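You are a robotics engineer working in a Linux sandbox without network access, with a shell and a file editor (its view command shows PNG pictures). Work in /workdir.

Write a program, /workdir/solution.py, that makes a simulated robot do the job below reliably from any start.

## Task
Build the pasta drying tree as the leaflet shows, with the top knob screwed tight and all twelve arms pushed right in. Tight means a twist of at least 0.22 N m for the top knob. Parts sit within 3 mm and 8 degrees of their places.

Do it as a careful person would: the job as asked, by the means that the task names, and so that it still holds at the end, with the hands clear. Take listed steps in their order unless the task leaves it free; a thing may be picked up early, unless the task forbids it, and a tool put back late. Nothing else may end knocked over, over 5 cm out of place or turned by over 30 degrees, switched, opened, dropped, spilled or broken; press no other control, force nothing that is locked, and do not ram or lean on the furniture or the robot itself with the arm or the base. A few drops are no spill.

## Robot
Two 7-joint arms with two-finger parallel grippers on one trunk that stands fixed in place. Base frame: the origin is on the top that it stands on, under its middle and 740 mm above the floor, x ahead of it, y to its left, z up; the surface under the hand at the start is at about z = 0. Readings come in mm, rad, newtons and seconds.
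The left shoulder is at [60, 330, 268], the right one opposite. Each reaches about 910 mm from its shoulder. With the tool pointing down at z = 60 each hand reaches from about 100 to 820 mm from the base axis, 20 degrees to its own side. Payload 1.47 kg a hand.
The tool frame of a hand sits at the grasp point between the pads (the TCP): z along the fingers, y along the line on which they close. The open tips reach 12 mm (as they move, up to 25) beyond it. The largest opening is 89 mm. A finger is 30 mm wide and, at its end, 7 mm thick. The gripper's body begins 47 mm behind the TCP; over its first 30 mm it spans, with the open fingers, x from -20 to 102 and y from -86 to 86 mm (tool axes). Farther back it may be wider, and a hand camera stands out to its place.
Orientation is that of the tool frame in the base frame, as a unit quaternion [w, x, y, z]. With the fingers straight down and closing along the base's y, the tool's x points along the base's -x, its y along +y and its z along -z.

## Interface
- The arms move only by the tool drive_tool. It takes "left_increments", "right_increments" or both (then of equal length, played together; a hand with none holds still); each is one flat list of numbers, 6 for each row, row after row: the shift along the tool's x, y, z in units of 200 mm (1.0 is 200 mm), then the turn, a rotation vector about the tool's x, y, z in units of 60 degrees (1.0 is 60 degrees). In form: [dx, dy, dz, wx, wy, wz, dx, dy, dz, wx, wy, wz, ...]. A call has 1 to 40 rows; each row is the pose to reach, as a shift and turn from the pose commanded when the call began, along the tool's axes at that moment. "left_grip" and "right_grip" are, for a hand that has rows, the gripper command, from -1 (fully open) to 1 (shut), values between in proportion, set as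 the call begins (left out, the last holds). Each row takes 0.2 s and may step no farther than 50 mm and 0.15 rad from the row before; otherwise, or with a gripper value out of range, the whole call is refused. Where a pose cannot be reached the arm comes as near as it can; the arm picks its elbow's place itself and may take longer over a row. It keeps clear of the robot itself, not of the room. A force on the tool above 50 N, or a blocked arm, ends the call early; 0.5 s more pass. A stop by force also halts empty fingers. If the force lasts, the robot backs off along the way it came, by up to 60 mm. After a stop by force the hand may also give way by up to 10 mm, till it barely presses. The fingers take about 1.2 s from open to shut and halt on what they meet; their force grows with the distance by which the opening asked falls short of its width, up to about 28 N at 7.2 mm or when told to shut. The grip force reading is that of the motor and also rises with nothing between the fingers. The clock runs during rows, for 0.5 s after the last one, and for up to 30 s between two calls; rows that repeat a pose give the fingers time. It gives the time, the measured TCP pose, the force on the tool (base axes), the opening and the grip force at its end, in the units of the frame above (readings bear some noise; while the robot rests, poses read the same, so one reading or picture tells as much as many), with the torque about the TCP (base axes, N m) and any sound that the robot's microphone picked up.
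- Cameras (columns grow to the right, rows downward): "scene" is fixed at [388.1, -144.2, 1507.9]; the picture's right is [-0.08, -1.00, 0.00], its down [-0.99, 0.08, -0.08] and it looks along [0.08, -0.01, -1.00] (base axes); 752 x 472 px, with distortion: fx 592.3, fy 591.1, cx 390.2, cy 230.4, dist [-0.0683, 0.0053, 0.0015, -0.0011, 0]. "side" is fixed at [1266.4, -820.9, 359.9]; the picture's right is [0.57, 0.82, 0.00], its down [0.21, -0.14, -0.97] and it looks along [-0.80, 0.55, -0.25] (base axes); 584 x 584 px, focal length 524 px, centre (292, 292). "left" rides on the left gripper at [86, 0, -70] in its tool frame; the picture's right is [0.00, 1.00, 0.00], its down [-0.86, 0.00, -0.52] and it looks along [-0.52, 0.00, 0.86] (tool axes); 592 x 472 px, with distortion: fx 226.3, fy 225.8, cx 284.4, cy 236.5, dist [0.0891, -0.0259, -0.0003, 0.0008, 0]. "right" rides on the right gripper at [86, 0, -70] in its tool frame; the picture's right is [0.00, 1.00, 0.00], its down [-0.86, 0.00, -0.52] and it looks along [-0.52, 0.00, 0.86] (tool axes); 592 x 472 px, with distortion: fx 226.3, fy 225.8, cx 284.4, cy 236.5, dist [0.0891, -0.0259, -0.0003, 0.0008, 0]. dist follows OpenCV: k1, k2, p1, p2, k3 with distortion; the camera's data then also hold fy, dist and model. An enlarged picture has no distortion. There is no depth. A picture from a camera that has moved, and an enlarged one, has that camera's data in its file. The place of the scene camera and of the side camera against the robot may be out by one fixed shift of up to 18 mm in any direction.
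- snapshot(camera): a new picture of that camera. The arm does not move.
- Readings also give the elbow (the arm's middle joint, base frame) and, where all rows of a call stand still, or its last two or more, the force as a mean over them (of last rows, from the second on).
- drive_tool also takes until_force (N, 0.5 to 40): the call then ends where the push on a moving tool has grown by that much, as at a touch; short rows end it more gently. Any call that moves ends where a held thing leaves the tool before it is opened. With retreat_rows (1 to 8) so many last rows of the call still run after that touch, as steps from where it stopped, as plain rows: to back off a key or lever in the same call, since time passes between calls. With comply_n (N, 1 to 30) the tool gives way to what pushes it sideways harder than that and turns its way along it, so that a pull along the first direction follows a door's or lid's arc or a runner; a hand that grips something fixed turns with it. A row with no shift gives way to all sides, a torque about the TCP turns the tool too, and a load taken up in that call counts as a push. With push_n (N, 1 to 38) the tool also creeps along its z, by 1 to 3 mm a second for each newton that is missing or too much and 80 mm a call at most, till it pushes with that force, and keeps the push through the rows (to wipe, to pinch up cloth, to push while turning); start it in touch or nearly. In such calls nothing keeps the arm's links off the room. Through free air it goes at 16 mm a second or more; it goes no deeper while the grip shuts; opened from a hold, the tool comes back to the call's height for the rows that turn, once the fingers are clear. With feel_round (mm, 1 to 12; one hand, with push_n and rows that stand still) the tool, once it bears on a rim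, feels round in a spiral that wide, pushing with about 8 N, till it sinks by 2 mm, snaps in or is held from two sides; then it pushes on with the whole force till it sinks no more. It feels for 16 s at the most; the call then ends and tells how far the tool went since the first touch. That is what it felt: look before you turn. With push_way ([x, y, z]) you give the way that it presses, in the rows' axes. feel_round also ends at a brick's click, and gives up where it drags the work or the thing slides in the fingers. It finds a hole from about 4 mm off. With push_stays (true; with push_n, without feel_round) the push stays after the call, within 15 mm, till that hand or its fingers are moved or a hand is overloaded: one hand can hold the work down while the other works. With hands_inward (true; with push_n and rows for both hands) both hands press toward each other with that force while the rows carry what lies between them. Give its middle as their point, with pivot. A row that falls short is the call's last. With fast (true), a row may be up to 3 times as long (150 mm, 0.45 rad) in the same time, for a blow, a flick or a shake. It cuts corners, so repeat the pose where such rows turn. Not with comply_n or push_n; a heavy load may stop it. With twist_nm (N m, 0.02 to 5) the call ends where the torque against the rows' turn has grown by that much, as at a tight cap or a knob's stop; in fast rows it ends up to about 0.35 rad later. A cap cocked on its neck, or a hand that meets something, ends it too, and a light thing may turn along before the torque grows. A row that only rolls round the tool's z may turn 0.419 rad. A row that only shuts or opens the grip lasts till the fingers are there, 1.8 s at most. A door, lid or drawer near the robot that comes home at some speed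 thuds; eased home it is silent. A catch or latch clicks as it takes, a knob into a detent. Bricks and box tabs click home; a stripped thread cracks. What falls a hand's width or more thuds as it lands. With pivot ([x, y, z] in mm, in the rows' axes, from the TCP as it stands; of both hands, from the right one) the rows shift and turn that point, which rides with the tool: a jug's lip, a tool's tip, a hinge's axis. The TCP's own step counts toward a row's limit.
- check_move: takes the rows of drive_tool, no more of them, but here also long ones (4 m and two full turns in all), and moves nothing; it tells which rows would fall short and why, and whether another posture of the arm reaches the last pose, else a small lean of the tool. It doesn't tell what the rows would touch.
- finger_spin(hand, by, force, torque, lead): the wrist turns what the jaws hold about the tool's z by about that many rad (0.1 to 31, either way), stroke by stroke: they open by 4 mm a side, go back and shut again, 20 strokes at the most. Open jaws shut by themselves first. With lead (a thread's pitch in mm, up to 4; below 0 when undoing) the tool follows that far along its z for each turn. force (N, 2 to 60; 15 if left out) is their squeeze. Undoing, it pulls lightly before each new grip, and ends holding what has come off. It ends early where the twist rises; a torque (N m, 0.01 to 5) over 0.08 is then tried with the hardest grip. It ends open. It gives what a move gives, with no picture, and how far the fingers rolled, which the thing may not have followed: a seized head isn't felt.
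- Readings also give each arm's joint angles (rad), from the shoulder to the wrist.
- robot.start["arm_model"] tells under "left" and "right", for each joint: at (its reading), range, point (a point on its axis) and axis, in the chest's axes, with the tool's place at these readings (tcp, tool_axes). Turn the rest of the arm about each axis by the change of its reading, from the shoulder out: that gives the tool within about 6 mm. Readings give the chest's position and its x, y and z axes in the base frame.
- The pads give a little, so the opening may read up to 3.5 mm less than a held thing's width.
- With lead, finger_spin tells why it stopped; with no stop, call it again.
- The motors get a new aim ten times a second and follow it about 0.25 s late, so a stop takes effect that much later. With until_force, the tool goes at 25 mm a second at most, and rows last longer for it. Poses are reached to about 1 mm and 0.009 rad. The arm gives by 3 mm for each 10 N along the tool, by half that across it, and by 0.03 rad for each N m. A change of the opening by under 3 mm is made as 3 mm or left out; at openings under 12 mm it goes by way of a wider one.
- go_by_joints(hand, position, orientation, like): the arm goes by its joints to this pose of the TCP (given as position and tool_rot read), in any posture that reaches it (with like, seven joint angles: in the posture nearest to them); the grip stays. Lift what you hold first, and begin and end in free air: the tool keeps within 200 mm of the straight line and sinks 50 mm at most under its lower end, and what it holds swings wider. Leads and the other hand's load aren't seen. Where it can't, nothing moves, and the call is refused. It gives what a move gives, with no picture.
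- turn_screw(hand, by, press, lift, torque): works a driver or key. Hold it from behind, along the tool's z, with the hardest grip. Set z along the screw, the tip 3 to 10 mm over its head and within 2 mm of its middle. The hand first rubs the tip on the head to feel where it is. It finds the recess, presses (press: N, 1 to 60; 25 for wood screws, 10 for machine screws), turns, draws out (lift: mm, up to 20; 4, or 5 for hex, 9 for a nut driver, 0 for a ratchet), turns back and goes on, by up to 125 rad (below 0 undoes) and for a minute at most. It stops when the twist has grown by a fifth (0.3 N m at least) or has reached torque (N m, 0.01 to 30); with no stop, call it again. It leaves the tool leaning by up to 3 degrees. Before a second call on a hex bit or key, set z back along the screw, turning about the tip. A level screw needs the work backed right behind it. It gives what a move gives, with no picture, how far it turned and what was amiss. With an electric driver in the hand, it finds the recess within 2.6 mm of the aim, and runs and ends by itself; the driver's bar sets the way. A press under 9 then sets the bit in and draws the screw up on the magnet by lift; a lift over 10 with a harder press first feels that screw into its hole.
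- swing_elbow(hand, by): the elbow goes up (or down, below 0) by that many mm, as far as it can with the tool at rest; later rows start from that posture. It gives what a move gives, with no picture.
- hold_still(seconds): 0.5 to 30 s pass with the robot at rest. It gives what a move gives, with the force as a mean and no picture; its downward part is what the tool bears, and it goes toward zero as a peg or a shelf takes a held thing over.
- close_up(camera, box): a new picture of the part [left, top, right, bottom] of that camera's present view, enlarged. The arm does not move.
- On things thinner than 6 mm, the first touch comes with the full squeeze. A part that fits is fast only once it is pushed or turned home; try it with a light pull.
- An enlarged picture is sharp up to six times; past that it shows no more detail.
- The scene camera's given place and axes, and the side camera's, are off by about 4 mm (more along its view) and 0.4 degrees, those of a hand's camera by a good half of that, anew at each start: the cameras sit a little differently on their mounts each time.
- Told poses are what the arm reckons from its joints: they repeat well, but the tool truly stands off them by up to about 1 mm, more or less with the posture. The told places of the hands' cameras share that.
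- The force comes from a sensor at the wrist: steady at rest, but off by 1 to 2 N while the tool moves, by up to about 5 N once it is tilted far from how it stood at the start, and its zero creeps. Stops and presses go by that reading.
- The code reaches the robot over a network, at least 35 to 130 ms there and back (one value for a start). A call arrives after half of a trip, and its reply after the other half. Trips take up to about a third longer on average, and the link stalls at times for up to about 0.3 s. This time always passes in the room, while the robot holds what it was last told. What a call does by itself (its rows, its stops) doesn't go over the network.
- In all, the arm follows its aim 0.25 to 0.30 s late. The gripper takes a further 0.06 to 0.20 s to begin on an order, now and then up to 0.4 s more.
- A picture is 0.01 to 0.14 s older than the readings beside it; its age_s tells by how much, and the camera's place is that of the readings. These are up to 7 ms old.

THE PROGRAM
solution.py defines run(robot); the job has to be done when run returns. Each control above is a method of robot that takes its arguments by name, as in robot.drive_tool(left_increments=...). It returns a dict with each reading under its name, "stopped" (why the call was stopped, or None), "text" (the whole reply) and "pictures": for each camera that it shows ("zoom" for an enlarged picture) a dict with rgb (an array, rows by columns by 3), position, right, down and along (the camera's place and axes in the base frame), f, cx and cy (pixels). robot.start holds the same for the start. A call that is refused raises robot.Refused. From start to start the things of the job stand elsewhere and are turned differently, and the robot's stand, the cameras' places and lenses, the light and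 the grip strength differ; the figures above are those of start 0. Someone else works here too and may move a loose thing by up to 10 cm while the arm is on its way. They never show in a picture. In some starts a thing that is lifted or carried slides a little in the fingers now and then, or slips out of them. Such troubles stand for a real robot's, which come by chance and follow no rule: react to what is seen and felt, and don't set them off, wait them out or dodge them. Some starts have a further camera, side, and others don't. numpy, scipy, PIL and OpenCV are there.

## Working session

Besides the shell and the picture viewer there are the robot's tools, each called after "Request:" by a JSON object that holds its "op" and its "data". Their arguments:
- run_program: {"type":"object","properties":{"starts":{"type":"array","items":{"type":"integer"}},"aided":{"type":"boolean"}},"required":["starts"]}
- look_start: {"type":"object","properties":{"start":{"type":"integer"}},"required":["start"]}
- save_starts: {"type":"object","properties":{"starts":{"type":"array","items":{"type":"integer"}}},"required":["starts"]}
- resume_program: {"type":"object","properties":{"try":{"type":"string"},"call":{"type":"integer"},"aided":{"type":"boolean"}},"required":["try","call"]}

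Start 0 reads:
t: 0.0
left_position: [497.0, 4.6, 249.6]
left_tool_rot: [0.0, -0.001, 1.0, 0.0]
left_force: [0.0, 0.0, 0.0]
left_torque: [0.0, 0.0, 0.0]
left_opening: 88.7
left_grasp_force: 0.1
left_joint angles: [0.332, 0.253, 0.353, 1.677, -0.093, 1.229, -2.436]
left_elbow: [169.0, 273.9, 539.0]
right_position: [467.2, -427.3, 257.9]
right_tool_rot: [0.002, 0.002, 1.0, 0.002]
right_force: [0.0, 0.0, 0.0]
right_torque: [0.0, 0.0, 0.0]
right_opening: 88.7
right_grasp_force: 0.0
right_joint angles: [-1.15, -0.293, 0.827, 2.154, 0.236, 1.194, 2.714]
right_elbow: [75.0, -267.8, 559.1]
chest position: [-0.0, -0.1, 268.1]
chest axes: [[1.0, 0.0002, 0.0], [-0.0002, 1.0, 0.0], [0.0, 0.0, 1.0]]
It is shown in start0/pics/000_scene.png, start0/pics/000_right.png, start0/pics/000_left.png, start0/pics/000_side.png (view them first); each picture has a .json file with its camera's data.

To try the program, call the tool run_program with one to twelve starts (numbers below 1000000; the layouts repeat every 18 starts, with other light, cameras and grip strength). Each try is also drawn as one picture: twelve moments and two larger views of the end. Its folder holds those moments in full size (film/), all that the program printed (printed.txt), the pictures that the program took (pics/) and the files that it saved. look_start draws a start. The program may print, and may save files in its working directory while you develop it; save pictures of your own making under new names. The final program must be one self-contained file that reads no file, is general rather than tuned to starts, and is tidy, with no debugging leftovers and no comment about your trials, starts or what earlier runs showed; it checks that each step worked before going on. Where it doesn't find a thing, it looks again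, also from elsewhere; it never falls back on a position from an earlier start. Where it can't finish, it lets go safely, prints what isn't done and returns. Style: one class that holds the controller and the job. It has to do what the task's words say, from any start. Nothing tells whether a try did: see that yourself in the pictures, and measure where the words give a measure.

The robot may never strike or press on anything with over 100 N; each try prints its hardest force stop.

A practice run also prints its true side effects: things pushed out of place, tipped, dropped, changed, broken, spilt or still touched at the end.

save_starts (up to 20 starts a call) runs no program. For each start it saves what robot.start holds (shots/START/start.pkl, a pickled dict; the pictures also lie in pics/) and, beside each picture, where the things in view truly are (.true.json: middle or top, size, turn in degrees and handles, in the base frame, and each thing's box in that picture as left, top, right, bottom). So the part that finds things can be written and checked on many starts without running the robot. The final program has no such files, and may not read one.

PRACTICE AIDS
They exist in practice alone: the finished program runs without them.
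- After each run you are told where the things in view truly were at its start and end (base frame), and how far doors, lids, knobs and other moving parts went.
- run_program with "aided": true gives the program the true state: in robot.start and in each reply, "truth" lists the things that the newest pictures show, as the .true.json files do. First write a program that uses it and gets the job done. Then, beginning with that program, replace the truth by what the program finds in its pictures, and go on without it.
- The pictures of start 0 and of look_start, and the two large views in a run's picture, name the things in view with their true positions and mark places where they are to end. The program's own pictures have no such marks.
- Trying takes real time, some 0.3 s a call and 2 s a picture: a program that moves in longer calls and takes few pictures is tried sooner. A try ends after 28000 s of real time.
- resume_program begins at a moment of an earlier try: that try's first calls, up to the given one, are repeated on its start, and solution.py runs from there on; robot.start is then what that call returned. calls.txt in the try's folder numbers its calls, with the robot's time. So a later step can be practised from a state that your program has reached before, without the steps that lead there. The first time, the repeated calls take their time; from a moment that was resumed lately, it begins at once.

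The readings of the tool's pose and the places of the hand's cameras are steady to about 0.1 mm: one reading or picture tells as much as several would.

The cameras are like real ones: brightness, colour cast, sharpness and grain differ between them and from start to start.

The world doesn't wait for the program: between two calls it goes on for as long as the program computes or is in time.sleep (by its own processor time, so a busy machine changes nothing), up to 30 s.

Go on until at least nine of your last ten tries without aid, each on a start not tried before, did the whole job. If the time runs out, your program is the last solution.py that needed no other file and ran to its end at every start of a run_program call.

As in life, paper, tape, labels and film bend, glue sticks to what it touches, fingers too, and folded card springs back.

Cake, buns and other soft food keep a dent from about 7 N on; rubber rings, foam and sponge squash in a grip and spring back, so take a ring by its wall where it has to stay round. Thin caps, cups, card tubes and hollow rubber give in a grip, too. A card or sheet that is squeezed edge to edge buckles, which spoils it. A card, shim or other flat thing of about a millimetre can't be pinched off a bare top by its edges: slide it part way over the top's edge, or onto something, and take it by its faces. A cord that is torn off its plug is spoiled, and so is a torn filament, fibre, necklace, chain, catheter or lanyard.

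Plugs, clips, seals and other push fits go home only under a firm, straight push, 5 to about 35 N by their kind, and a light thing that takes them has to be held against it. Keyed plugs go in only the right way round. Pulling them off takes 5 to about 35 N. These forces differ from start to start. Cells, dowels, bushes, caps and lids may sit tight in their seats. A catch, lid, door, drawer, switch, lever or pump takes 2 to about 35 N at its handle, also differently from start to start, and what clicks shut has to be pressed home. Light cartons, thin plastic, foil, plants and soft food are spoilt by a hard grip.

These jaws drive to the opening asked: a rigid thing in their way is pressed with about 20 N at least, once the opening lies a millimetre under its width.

```bash
cd /workdir; ls -laR . | head -50; cat start0/pics/*.json; nproc; python3 -c "import cv2, scipy, numpy; print(cv2.__version__, scipy.__version__, numpy.__version__)"
```

```text
.:
total 16
drwxr-xr-x  4 agent agent 4096 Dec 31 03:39 .
drwxr-xr-x 22 root  root  4096 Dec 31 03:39 ..
drwxr-xr-x  2 agent agent 4096 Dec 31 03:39 pics
drwxr-xr-x  3 agent agent 4096 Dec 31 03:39 start0

./pics:
total 8
drwxr-xr-x 2 agent agent 4096 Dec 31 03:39 .
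drwxr-xr-x 4 agent agent 4096 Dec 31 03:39 ..

./start0:
total 12
drwxr-xr-x 3 agent agent 4096 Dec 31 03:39 .
drwxr-xr-x 4 agent agent 4096 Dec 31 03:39 ..
drwxr-xr-x 2 agent agent 4096 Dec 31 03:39 pics

./start0/pics:
total 1960
drwxr-xr-x 2 agent agent   4096 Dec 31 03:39 .
drwxr-xr-x 3 agent agent   4096 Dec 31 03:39 ..
-rw-r--r-- 1 agent agent    269 Jan  1  1970 000_left.json
-rw-r--r-- 1 agent agent 383551 Jan  1  1970 000_left.png
-rw-r--r-- 1 agent agent    271 Jan  1  1970 000_right.json
-rw-r--r-- 1 agent agent 413323 Jan  1  1970 000_right.png
-rw-r--r-- 1 agent agent    276 Jan  1  1970 000_scene.json
-rw-r--r-- 1 agent agent 576502 Jan  1  1970 000_scene.png
-rw-r--r-- 1 agent agent    196 Jan  1  1970 000_side.json
-rw-r--r-- 1 agent agent 603812 Jan  1  1970 000_side.png
{"position": [411.5, 4.6, 320.0], "right": [-0.0018, 1.0, 0.0015], "down": [0.8556, 0.0008, 0.5176], "along": [0.5176, 0.0022, -0.8556], "f": 226.3, "cx": 284.4, "cy": 236.5, "fy": 225.8, "dist": [0.0891, -0.0259, -0.0003, 0.0008, 0], "model": "radial", "age_s": 0.119}{"position": [381.4, -427.8, 328.2], "right": [0.0038, 1.0, 0.0042], "down": [0.8523, -0.0055, 0.5229], "along": [0.5229, 0.0016, -0.8523], "f": 226.3, "cx": 284.4, "cy": 236.5, "fy": 225.8, "dist": [0.0891, -0.0259, -0.0003, 0.0008, 0], "model": "radial", "age_s": 0.11}{"position": [388.1, -144.2, 1507.9], "right": [-0.0784, -0.9969, 0.0], "down": [-0.9939, 0.0781, -0.0779], "along": [0.0776, -0.0061, -0.997], "f": 592.3, "cx": 390.2, "cy": 230.4, "fy": 591.1, "dist": [-0.0683, 0.0053, 0.0015, -0.0011, 0], "model": "radial", "age_s": 0.101}{"position": [1266.4, -820.9, 359.9], "right": [0.5675, 0.8233, 0.0], "down": [0.2095, -0.1444, -0.9671], "along": [-0.7962, 0.5489, -0.2545], "f": 524.3, "cx": 292.0, "cy": 292.0, "age_s":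 0.115}2
4.12.0 1.16.1 2.3.5
```

View /workdir/start0/pics/000_scene.png

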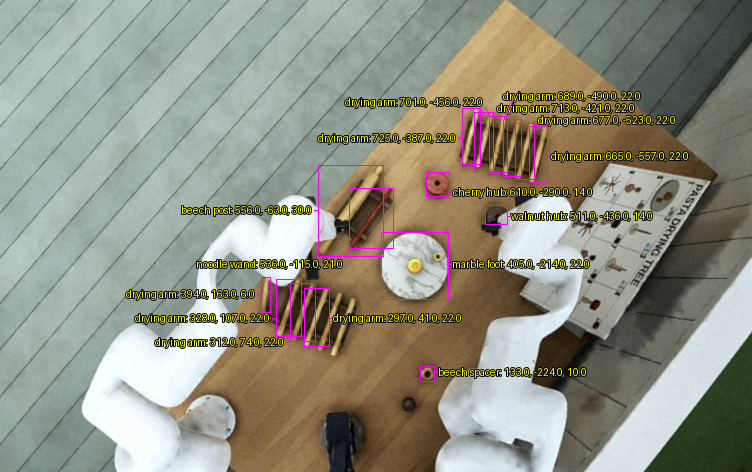

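View /workdir/start0/pics/000_right.png

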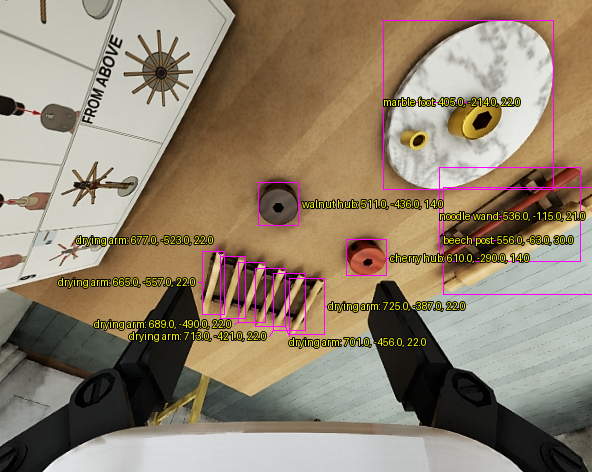

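View /workdir/start0/pics/000_left.png

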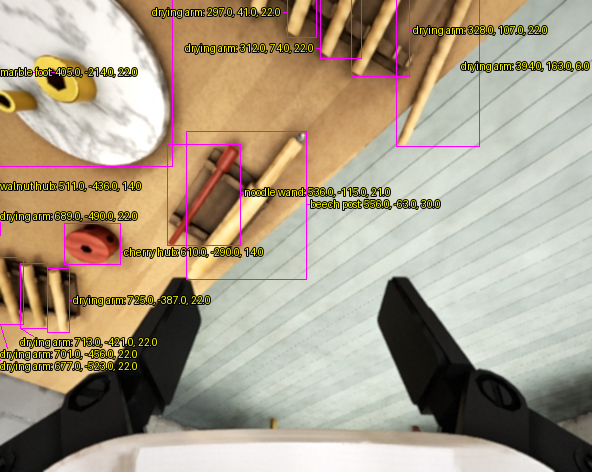

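View /workdir/start0/pics/000_side.png

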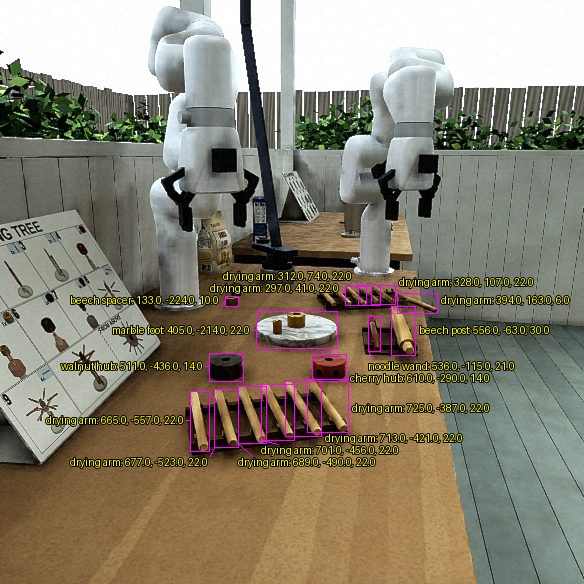

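Request:
{"op": "save_starts", "data": {"starts": [0,1,2,3,4,5,6,7,8,9,10,11,12,13,14,15,16,17]}}

```text
shots/0: start.pkl, pics/000_scene.true.json, pics/000_right.true.json, pics/000_left.true.json, pics/000_side.true.json
shots/1: start.pkl, pics/000_scene.true.json, pics/000_right.true.json, pics/000_left.true.json, pics/000_side.true.json
shots/2: start.pkl, pics/000_scene.true.json, pics/000_right.true.json, pics/000_left.true.json, pics/000_side.true.json
shots/3: start.pkl, pics/000_scene.true.json, pics/000_right.true.json, pics/000_left.true.json, pics/000_side.true.json
shots/4: start.pkl, pics/000_scene.true.json, pics/000_right.true.json, pics/000_left.true.json, pics/000_side.true.json
shots/5: start.pkl, pics/000_scene.true.json, pics/000_right.true.json, pics/000_left.true.json, pics/000_side.true.json
shots/6: start.pkl, pics/000_scene.true.json, pics/000_right.true.json, pics/000_left.true.json, pics/000_side.true.json
shots/7: start.pkl, pics/000_scene.true.json, pics/000_right.true.json, pics/000_left.true.json, pics/000_side.true.json
shots/8: start.pkl, pics/000_scene.true.json, pics/000_right.true.json, pics/000_left.true.json, pics/000_side.true.json
shots/9: start.pkl, pics/000_scene.true.json, pics/000_right.true.json, pics/000_left.true.json, pics/000_side.true.json
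shots/10: start.pkl, pics/000_scene.true.json, pics/000_right.true.json, pics/000_left.true.json, pics/000_side.true.json
shots/11: start.pkl, pics/000_scene.true.json, pics/000_right.true.json, pics/000_left.true.json, pics/000_side.true.json
shots/12: start.pkl, pics/000_scene.true.json, pics/000_right.true.json, pics/000_left.true.json, pics/000_side.true.json
shots/13: start.pkl, pics/000_scene.true.json, pics/000_right.true.json, pics/000_left.true.json, pics/000_side.true.json
shots/14: start.pkl, pics/000_scene.true.json, pics/000_right.true.json, pics/000_left.true.json, pics/000_side.true.json
shots/15: start.pkl, pics/000_scene.true.json, pics/000_right.true.json, pics/000_left.true.json, pics/000_side.true.json
shots/16: start.pkl, pics/000_scene.true.json, pics/000_right.true.json, pics/000_left.true.json, pics/000_side.true.json
shots/17: start.pkl, pics/000_scene.true.json, pics/000_right.true.json, pics/000_left.true.json, pics/000_side.true.json
```

```bash
cd /workdir; ls -R shots | head -40; cat shots/0/pics/*scene*.true.json; free -g; pip list 2>/dev/null
```

```text
shots:
0
1
10
11
12
13
14
15
16
17
2
3
4
5
6
7
8
9

shots/0:
pics
start.pkl

shots/0/pics:
000_left.json
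000_left.png
000_left.true.json
000_right.json
000_right.png
000_right.true.json
000_scene.json
000_scene.png
000_scene.true.json
000_side.json
000_side.png
000_side.true.json

shots/1:
pics
{"time_s": 0.0, "things": [{"name": "marble foot", "centre": [405.0, -214.0, 22.0], "size": [170.0, 170.0, 44.0], "yaw": -43.0, "tilt": 0, "foot_top_z": [0.0, 44.0], "box": [381, 232, 448, 299]}, {"name": "beech post", "centre": [556.0, -63.0, 30.0], "size": [28.0, 28.0, 275.0], "yaw": 51.0, "tilt": 90, "foot_top_z": [15.0, 45.0], "box": [318, 165, 383, 256]}, {"name": "noodle wand", "centre": [536.0, -115.0, 21.0], "size": [16.0, 16.0, 180.0], "yaw": 51.0, "tilt": 90, "foot_top_z": [12.0, 30.0], "box": [349, 188, 393, 248]}, {"name": "beech spacer", "centre": [133.0, -224.0, 10.0], "size": [32.0, 30.0, 20.0], "yaw": 109.0, "tilt": 0, "foot_top_z": [0.0, 20.0], "box": [420, 366, 434, 381]}, {"name": "cherry hub", "centre": [610.0, -290.0, 14.0], "size": [57.0, 58.0, 28.0], "yaw": -73.0, "tilt": 0, "foot_top_z": [0.0, 28.0], "box": [426, 172, 449, 196]}, {"name": "drying arm", "centre": [725.0, -387.0, 22.0], "size": [150.0, 12.0, 12.0], "yaw": 160.0, "tilt": 5, "foot_top_z": [15.0, 29.0], "box": [462, 108, 480, 164]}, {"name": "drying arm", "centre": [713.0, -421.0, 22.0], "size": [150.0, 12.0, 12.0], "yaw": 160.0, "tilt": 5, "foot_top_z": [15.0, 29.0], "box": [474, 112, 493, 169]}, {"name": "drying arm", "centre": [701.0, -456.0, 22.0], "size": [150.0, 12.0, 12.0], "yaw": 160.0, "tilt": 5, "foot_top_z": [15.0, 29.0], "box": [489, 116, 507, 172]}, {"name": "drying arm", "centre": [689.0, -490.0, 22.0], "size": [150.0, 12.0, 12.0], "yaw": 160.0, "tilt": 5, "foot_top_z": [15.0, 29.0], "box": [503, 119, 521, 176]}, {"name": "drying arm", "centre": [677.0, -523.0, 22.0], "size": [150.0,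 12.0, 12.0], "yaw": 160.0, "tilt": 5, "foot_top_z": [15.0, 29.0], "box": [515, 123, 534, 179]}, {"name": "drying arm", "centre": [665.0, -557.0, 22.0], "size": [150.0, 12.0, 12.0], "yaw": 160.0, "tilt": 5, "foot_top_z": [15.0, 29.0], "box": [529, 126, 547, 182]}, {"name": "walnut hub", "centre": [511.0, -436.0, 14.0], "size": [58.0, 57.0, 28.0], "yaw": -1.0, "tilt": 0, "foot_top_z": [0.0, 28.0], "box": [485, 205, 507, 224]}, {"name": "drying arm", "centre": [394.0, 163.0, 6.0], "size": [150.0, 12.0, 12.0], "yaw": -10.0, "tilt": 34, "foot_top_z": [-2.0, 14.0], "box": [261, 277, 270, 312]}, {"name": "drying arm", "centre": [328.0, 107.0, 22.0], "size": [150.0, 12.0, 12.0], "yaw": 155.0, "tilt": 5, "foot_top_z": [15.0, 29.0], "box": [276, 279, 301, 336]}, {"name": "drying arm", "centre": [312.0, 74.0, 22.0], "size": [150.0, 12.0, 12.0], "yaw": 155.0, "tilt": 5, "foot_top_z": [15.0, 29.0], "box": [290, 283, 315, 341]}, {"name": "drying arm", "centre": [297.0, 41.0, 22.0], "size": [150.0, 12.0, 12.0], "yaw": 155.0, "tilt": 5, "foot_top_z": [15.0, 29.0], "box": [304, 288, 329, 346]}]}               total        used        free      shared  buff/cache   available
Mem:               3           0           3           0           0           3
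Swap:              0           0           0
```

```bash
cd /workdir; mkdir -p tmp; cat > tmp/m.py <<'E'
import cv2, numpy as np
for g in range(3):
    ims=[cv2.imread(f'shots/{i}/pics/000_scene.png') for i in range(g*6,g*6+6)]
    print([i.shape for i in ims])
    H=max(i.shape[0] for i in ims); W=max(i.shape[1] for i in ims)
    out=np.zeros((H*3,W*2,3),np.uint8)
    for k,im in enumerate(ims):
        cv2.putText(im,str(g*6+k),(10,30),0,1,(0,0,255),2)
        out[k//2*H:k//2*H+im.shape[0],k%2*W:k%2*W+im.shape[1]]=im
    cv2.imwrite(f'tmp/scenes{g}.png',out)
E
python3 tmp/m.py; python3 - <<'E'
import pickle
d=pickle.load(open('/workdir/shots/0/start.pkl','rb'))
for k,v in d.items():
    if k=='pictures':
        for c,p in v.items(): print(c,{a:(b if a!='rgb' else b.shape) for a,b in p.items()})
    else: print(k,v)
E
python3 -c "
import pkgutil
print([m.name for m in pkgutil.iter_modules() if not m.name.startswith('_')])"; which gcc g++ cc
```

```text
[(472, 752, 3), (472, 752, 3), (472, 752, 3), (472, 752, 3), (472, 752, 3), (472, 752, 3)]
[(472, 752, 3), (472, 752, 3), (472, 752, 3), (472, 752, 3), (472, 752, 3), (472, 752, 3)]
[(472, 752, 3), (472, 752, 3), (472, 752, 3), (472, 752, 3), (472, 752, 3), (472, 752, 3)]
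stopped None
text t: 0.0
left_position: [497.0, 4.6, 249.6]
left_tool_rot: [0.0, -0.001, 1.0, 0.0]
left_force: [0.0, 0.0, 0.0]
left_torque: [0.0, 0.0, 0.0]
left_opening: 88.7
left_grasp_force: 0.1
left_joint angles: [0.332, 0.253, 0.353, 1.677, -0.093, 1.229, -2.436]
left_elbow: [169.0, 273.9, 539.0]
right_position: [467.2, -427.3, 257.9]
right_tool_rot: [0.002, 0.002, 1.0, 0.002]
right_force: [0.0, 0.0, 0.0]
right_torque: [0.0, 0.0, 0.0]
right_opening: 88.7
right_grasp_force: 0.0
right_joint angles: [-1.15, -0.293, 0.827, 2.154, 0.236, 1.194, 2.714]
right_elbow: [75.0, -267.8, 559.1]
chest position: [-0.0, -0.1, 268.1]
chest axes: [[1.0, 0.0002, 0.0], [-0.0002, 1.0, 0.0], [0.0, 0.0, 1.0]]
t 0.0
left_position [497.0, 4.6, 249.6]
left_tool_rot [0.0, -0.001, 1.0, 0.0]
left_force [0.0, 0.0, 0.0]
left_torque [0.0, 0.0, 0.0]
left_opening 88.7
left_grasp_force 0.1
left_joint angles [0.332, 0.253, 0.353, 1.677, -0.093, 1.229, -2.436]
left_elbow [169.0, 273.9, 539.0]
right_position [467.2, -427.3, 257.9]
right_tool_rot [0.002, 0.002, 1.0, 0.002]
right_force [0.0, 0.0, 0.0]
right_torque [0.0, 0.0, 0.0]
right_opening 88.7
right_grasp_force 0.0
right_joint angles [-1.15, -0.293, 0.827, 2.154, 0.236, 1.194, 2.714]
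right_elbow [75.0, -267.8, 559.1]
chest position [-0.0, -0.1, 268.1]
chest axes [[1.0, 0.0002, 0.0], [-0.0002, 1.0, 0.0], [0.0, 0.0, 1.0]]
scene {'position': array([ 388.1, -144.2, 1507.9]), 'right': array([-0.0784, -0.9969,  0.    ]), 'down': array([-0.9939,  0.0781, -0.0779]), 'along': array([ 0.0776, -0.0061, -0.997 ]), 'f': 592.3, 'cx': 390.2, 'cy': 230.4, 'fy': 591.1, 'dist': array([-0.0683,  0.0053,  0.0015, -0.0011,  0.    ]), 'model': 'radial', 'age_s': 0.101, 'rgb': (472, 752, 3)}
right {'position': array([ 381.4, -427.8,  328.2]), 'right': array([0.0038, 1.    , 0.0042]), 'down': array([ 0.8523, -0.0055,  0.5229]), 'along': array([ 0.5229,  0.0016, -0.8523]), 'f': 226.3, 'cx': 284.4, 'cy': 236.5, 'fy': 225.8, 'dist': array([ 0.0891, -0.0259, -0.0003,  0.0008,  0.    ]), 'model': 'radial', 'age_s': 0.11, 'rgb': (472, 592, 3)}
left {'position': array([411.5,   4.6, 320. ]), 'right': array([-0.0018,  1.    ,  0.0015]), 'down': array([8.556e-01, 8.000e-04, 5.176e-01]), 'along': array([ 0.5176,  0.0022, -0.8556]), 'f': 226.3, 'cx': 284.4, 'cy': 236.5, 'fy': 225.8, 'dist': array([ 0.0891, -0.0259, -0.0003,  0.0008,  0.    ]), 'model': 'radial', 'age_s': 0.119, 'rgb': (472, 592, 3)}
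side {'position': array([1266.4, -820.9,  359.9]), 'right': array([0.5675, 0.8233, 0.    ]), 'down': array([ 0.2095, -0.1444, -0.9671]), 'along': array([-0.7962,  0.5489, -0.2545]), 'f': 524.3, 'cx': 292.0, 'cy': 292.0, 'age_s': 0.115, 'rgb': (584, 584, 3)}
arm_model {'left': {'at': [0.33074, 0.2536, 0.35186, 1.67709, -0.09215, 1.22801, -2.43718], 'range': [[-3.05433, 3.05433], [-2.02458, 2.05949], [-3.05433, 3.05433], [-0.05236, 3.15905], [-3.05433, 3.05433], [-1.65806, 3.10669], [-3.05433, 3.05433]], 'point': [[60.0, 330.0, 0.0], [60.0, 330.0, 0.0], [129.5, 306.1, 283.7], [168.8, 273.5, 271.3], [439.2, 53.6, 228.6], [439.2, 53.6, 228.6], [497.1, 4.5, 131.5]], 'axis': [[0.0, 0.0, -1.0], [0.3247, 0.9458, 0.0], [-0.2373, 0.0815, -0.968], [0.6203, 0.7796, -0.0865], [-0.7182, 0.6089, 0.3369], [0.6467, 0.7627, 0.0002], [0.0006, -0.0007, 1.0]], 'slides': [False, False, False, False, False, False, False], 'tcp': [497.0, 4.6, -18.3], 'tool_axes': [[-1.0, -0.0011, 0.0006], [-0.0011, 1.0, 0.0007], [-0.0006, 0.0007, -1.0]]}, 'right': {'at': [-1.14982, -0.29322, 0.82659, 2.15426, 0.23614, 1.1945, 2.71364], 'range': [[-3.05433, 3.05433], [-2.02458, 2.05949], [-3.05433, 3.05433], [-0.05236, 3.15905], [-3.05433, 3.05433], [-1.65806, 3.10669], [-3.05433, 3.05433]], 'point': [[60.0, -330.0, 0.0], [60.0, -330.0, 0.0], [25.4, -252.7, 280.5], [74.6, -268.0, 290.8], [396.9, -396.4, 236.4], [396.9, -396.4, 236.4], [466.4, -427.9, 139.7]], 'axis': [[0.0, 0.0, 1.0], [0.9127, 0.4087, 0.0], [-0.1181, 0.2638, 0.9573], [0.3304, 0.9196, -0.2126], [0.8466, -0.3883, -0.364], [0.4189, 0.908, 0.0055], [0.0057, 0.0034, -1.0]], 'slides': [False, False, False, False, False, False, False], 'tcp': [467.3, -427.4, -10.1], 'tool_axes': [[-1.0, 0.0043, -0.0057], [0.0043, 1.0, 0.0034], [0.0057, 0.0034, -1.0]]}}
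['cv2', 'robot_link', 'abc', 'antigravity', 'argparse', 'ast', 'asyncio', 'base64', 'bdb', 'bisect', 'bz2', 'cProfile', 'calendar', 'cmd', 'code', 'codecs', 'codeop', 'collections', 'colorsys', 'compileall', 'concurrent', 'configparser', 'contextlib', 'contextvars', 'copy', 'copyreg', 'csv', 'ctypes', 'curses', 'dataclasses', 'datetime', 'dbm', 'decimal', 'difflib', 'dis', 'doctest', 'email', 'encodings', 'ensurepip', 'enum', 'filecmp', 'fileinput', 'fnmatch', 'fractions', 'ftplib', 'functools', 'genericpath', 'getopt', 'getpass', 'gettext', 'glob', 'graphlib', 'gzip', 'hashlib', 'heapq', 'hmac', 'html', 'http', 'idlelib', 'imaplib', 'importlib', 'inspect', 'io', 'ipaddress', 'json', 'keyword', 'linecache', 'locale', 'logging', 'lzma', 'mailbox', 'mimetypes', 'modulefinder', 'multiprocessing', 'netrc', 'ntpath', 'nturl2path', 'numbers', 'opcode', 'operator', 'optparse', 'os', 'pathlib', 'pdb', 'pickle', 'pickletools', 'pkgutil', 'platform', 'plistlib', 'poplib', 'posixpath', 'pprint', 'profile', 'pstats', 'pty', 'py_compile', 'pyclbr', 'pydoc', 'pydoc_data', 'queue', 'quopri', 'random', 're', 'reprlib', 'rlcompleter', 'runpy', 'sched', 'secrets', 'selectors', 'shelve', 'shlex', 'shutil', 'signal', 'site', 'smtplib', 'socket', 'socketserver', 'sqlite3', 'sre_compile', 'sre_constants', 'sre_parse', 'ssl', 'stat', 'statistics', 'string', 'stringprep', 'struct', 'subprocess', 'symtable', 'sysconfig', 'tabnanny', 'tarfile', 'tempfile', 'test', 'textwrap', 'this', 'threading', 'timeit', 'tkinter', 'token', 'tokenize', 'tomllib', 'trace', 'traceback', 'tracemalloc', 'tty', 'turtle', 'turtledemo', 'types', 'typing', 'unittest', 'urllib', 'uuid', 'venv', 'warnings', 'wave', 'weakref', 'webbrowser', 'wsgiref', 'xml', 'xmlrpc', 'zipapp', 'zipfile', 'zipimport', 'zoneinfo', 'array',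 'binascii', 'cmath', 'fcntl', 'grp', 'math', 'mmap', 'pyexpat', 'readline', 'resource', 'select', 'syslog', 'termios', 'unicodedata', 'xxlimited', 'xxlimited_35', 'xxsubtype', 'zlib', 'OpenGL', 'PIL', 'absl', 'etils', 'fsspec', 'glfw', 'importlib_resources', 'mujoco', 'numpy', 'scipy', 'typing_extensions', 'zipp']which: no gcc in (/usr/local/sbin:/usr/local/bin:/usr/sbin:/usr/bin:/sbin:/bin)
which: no g++ in (/usr/local/sbin:/usr/local/bin:/usr/sbin:/usr/bin:/sbin:/bin)
which: no cc in (/usr/local/sbin:/usr/local/bin:/usr/sbin:/usr/bin:/sbin:/bin)
```

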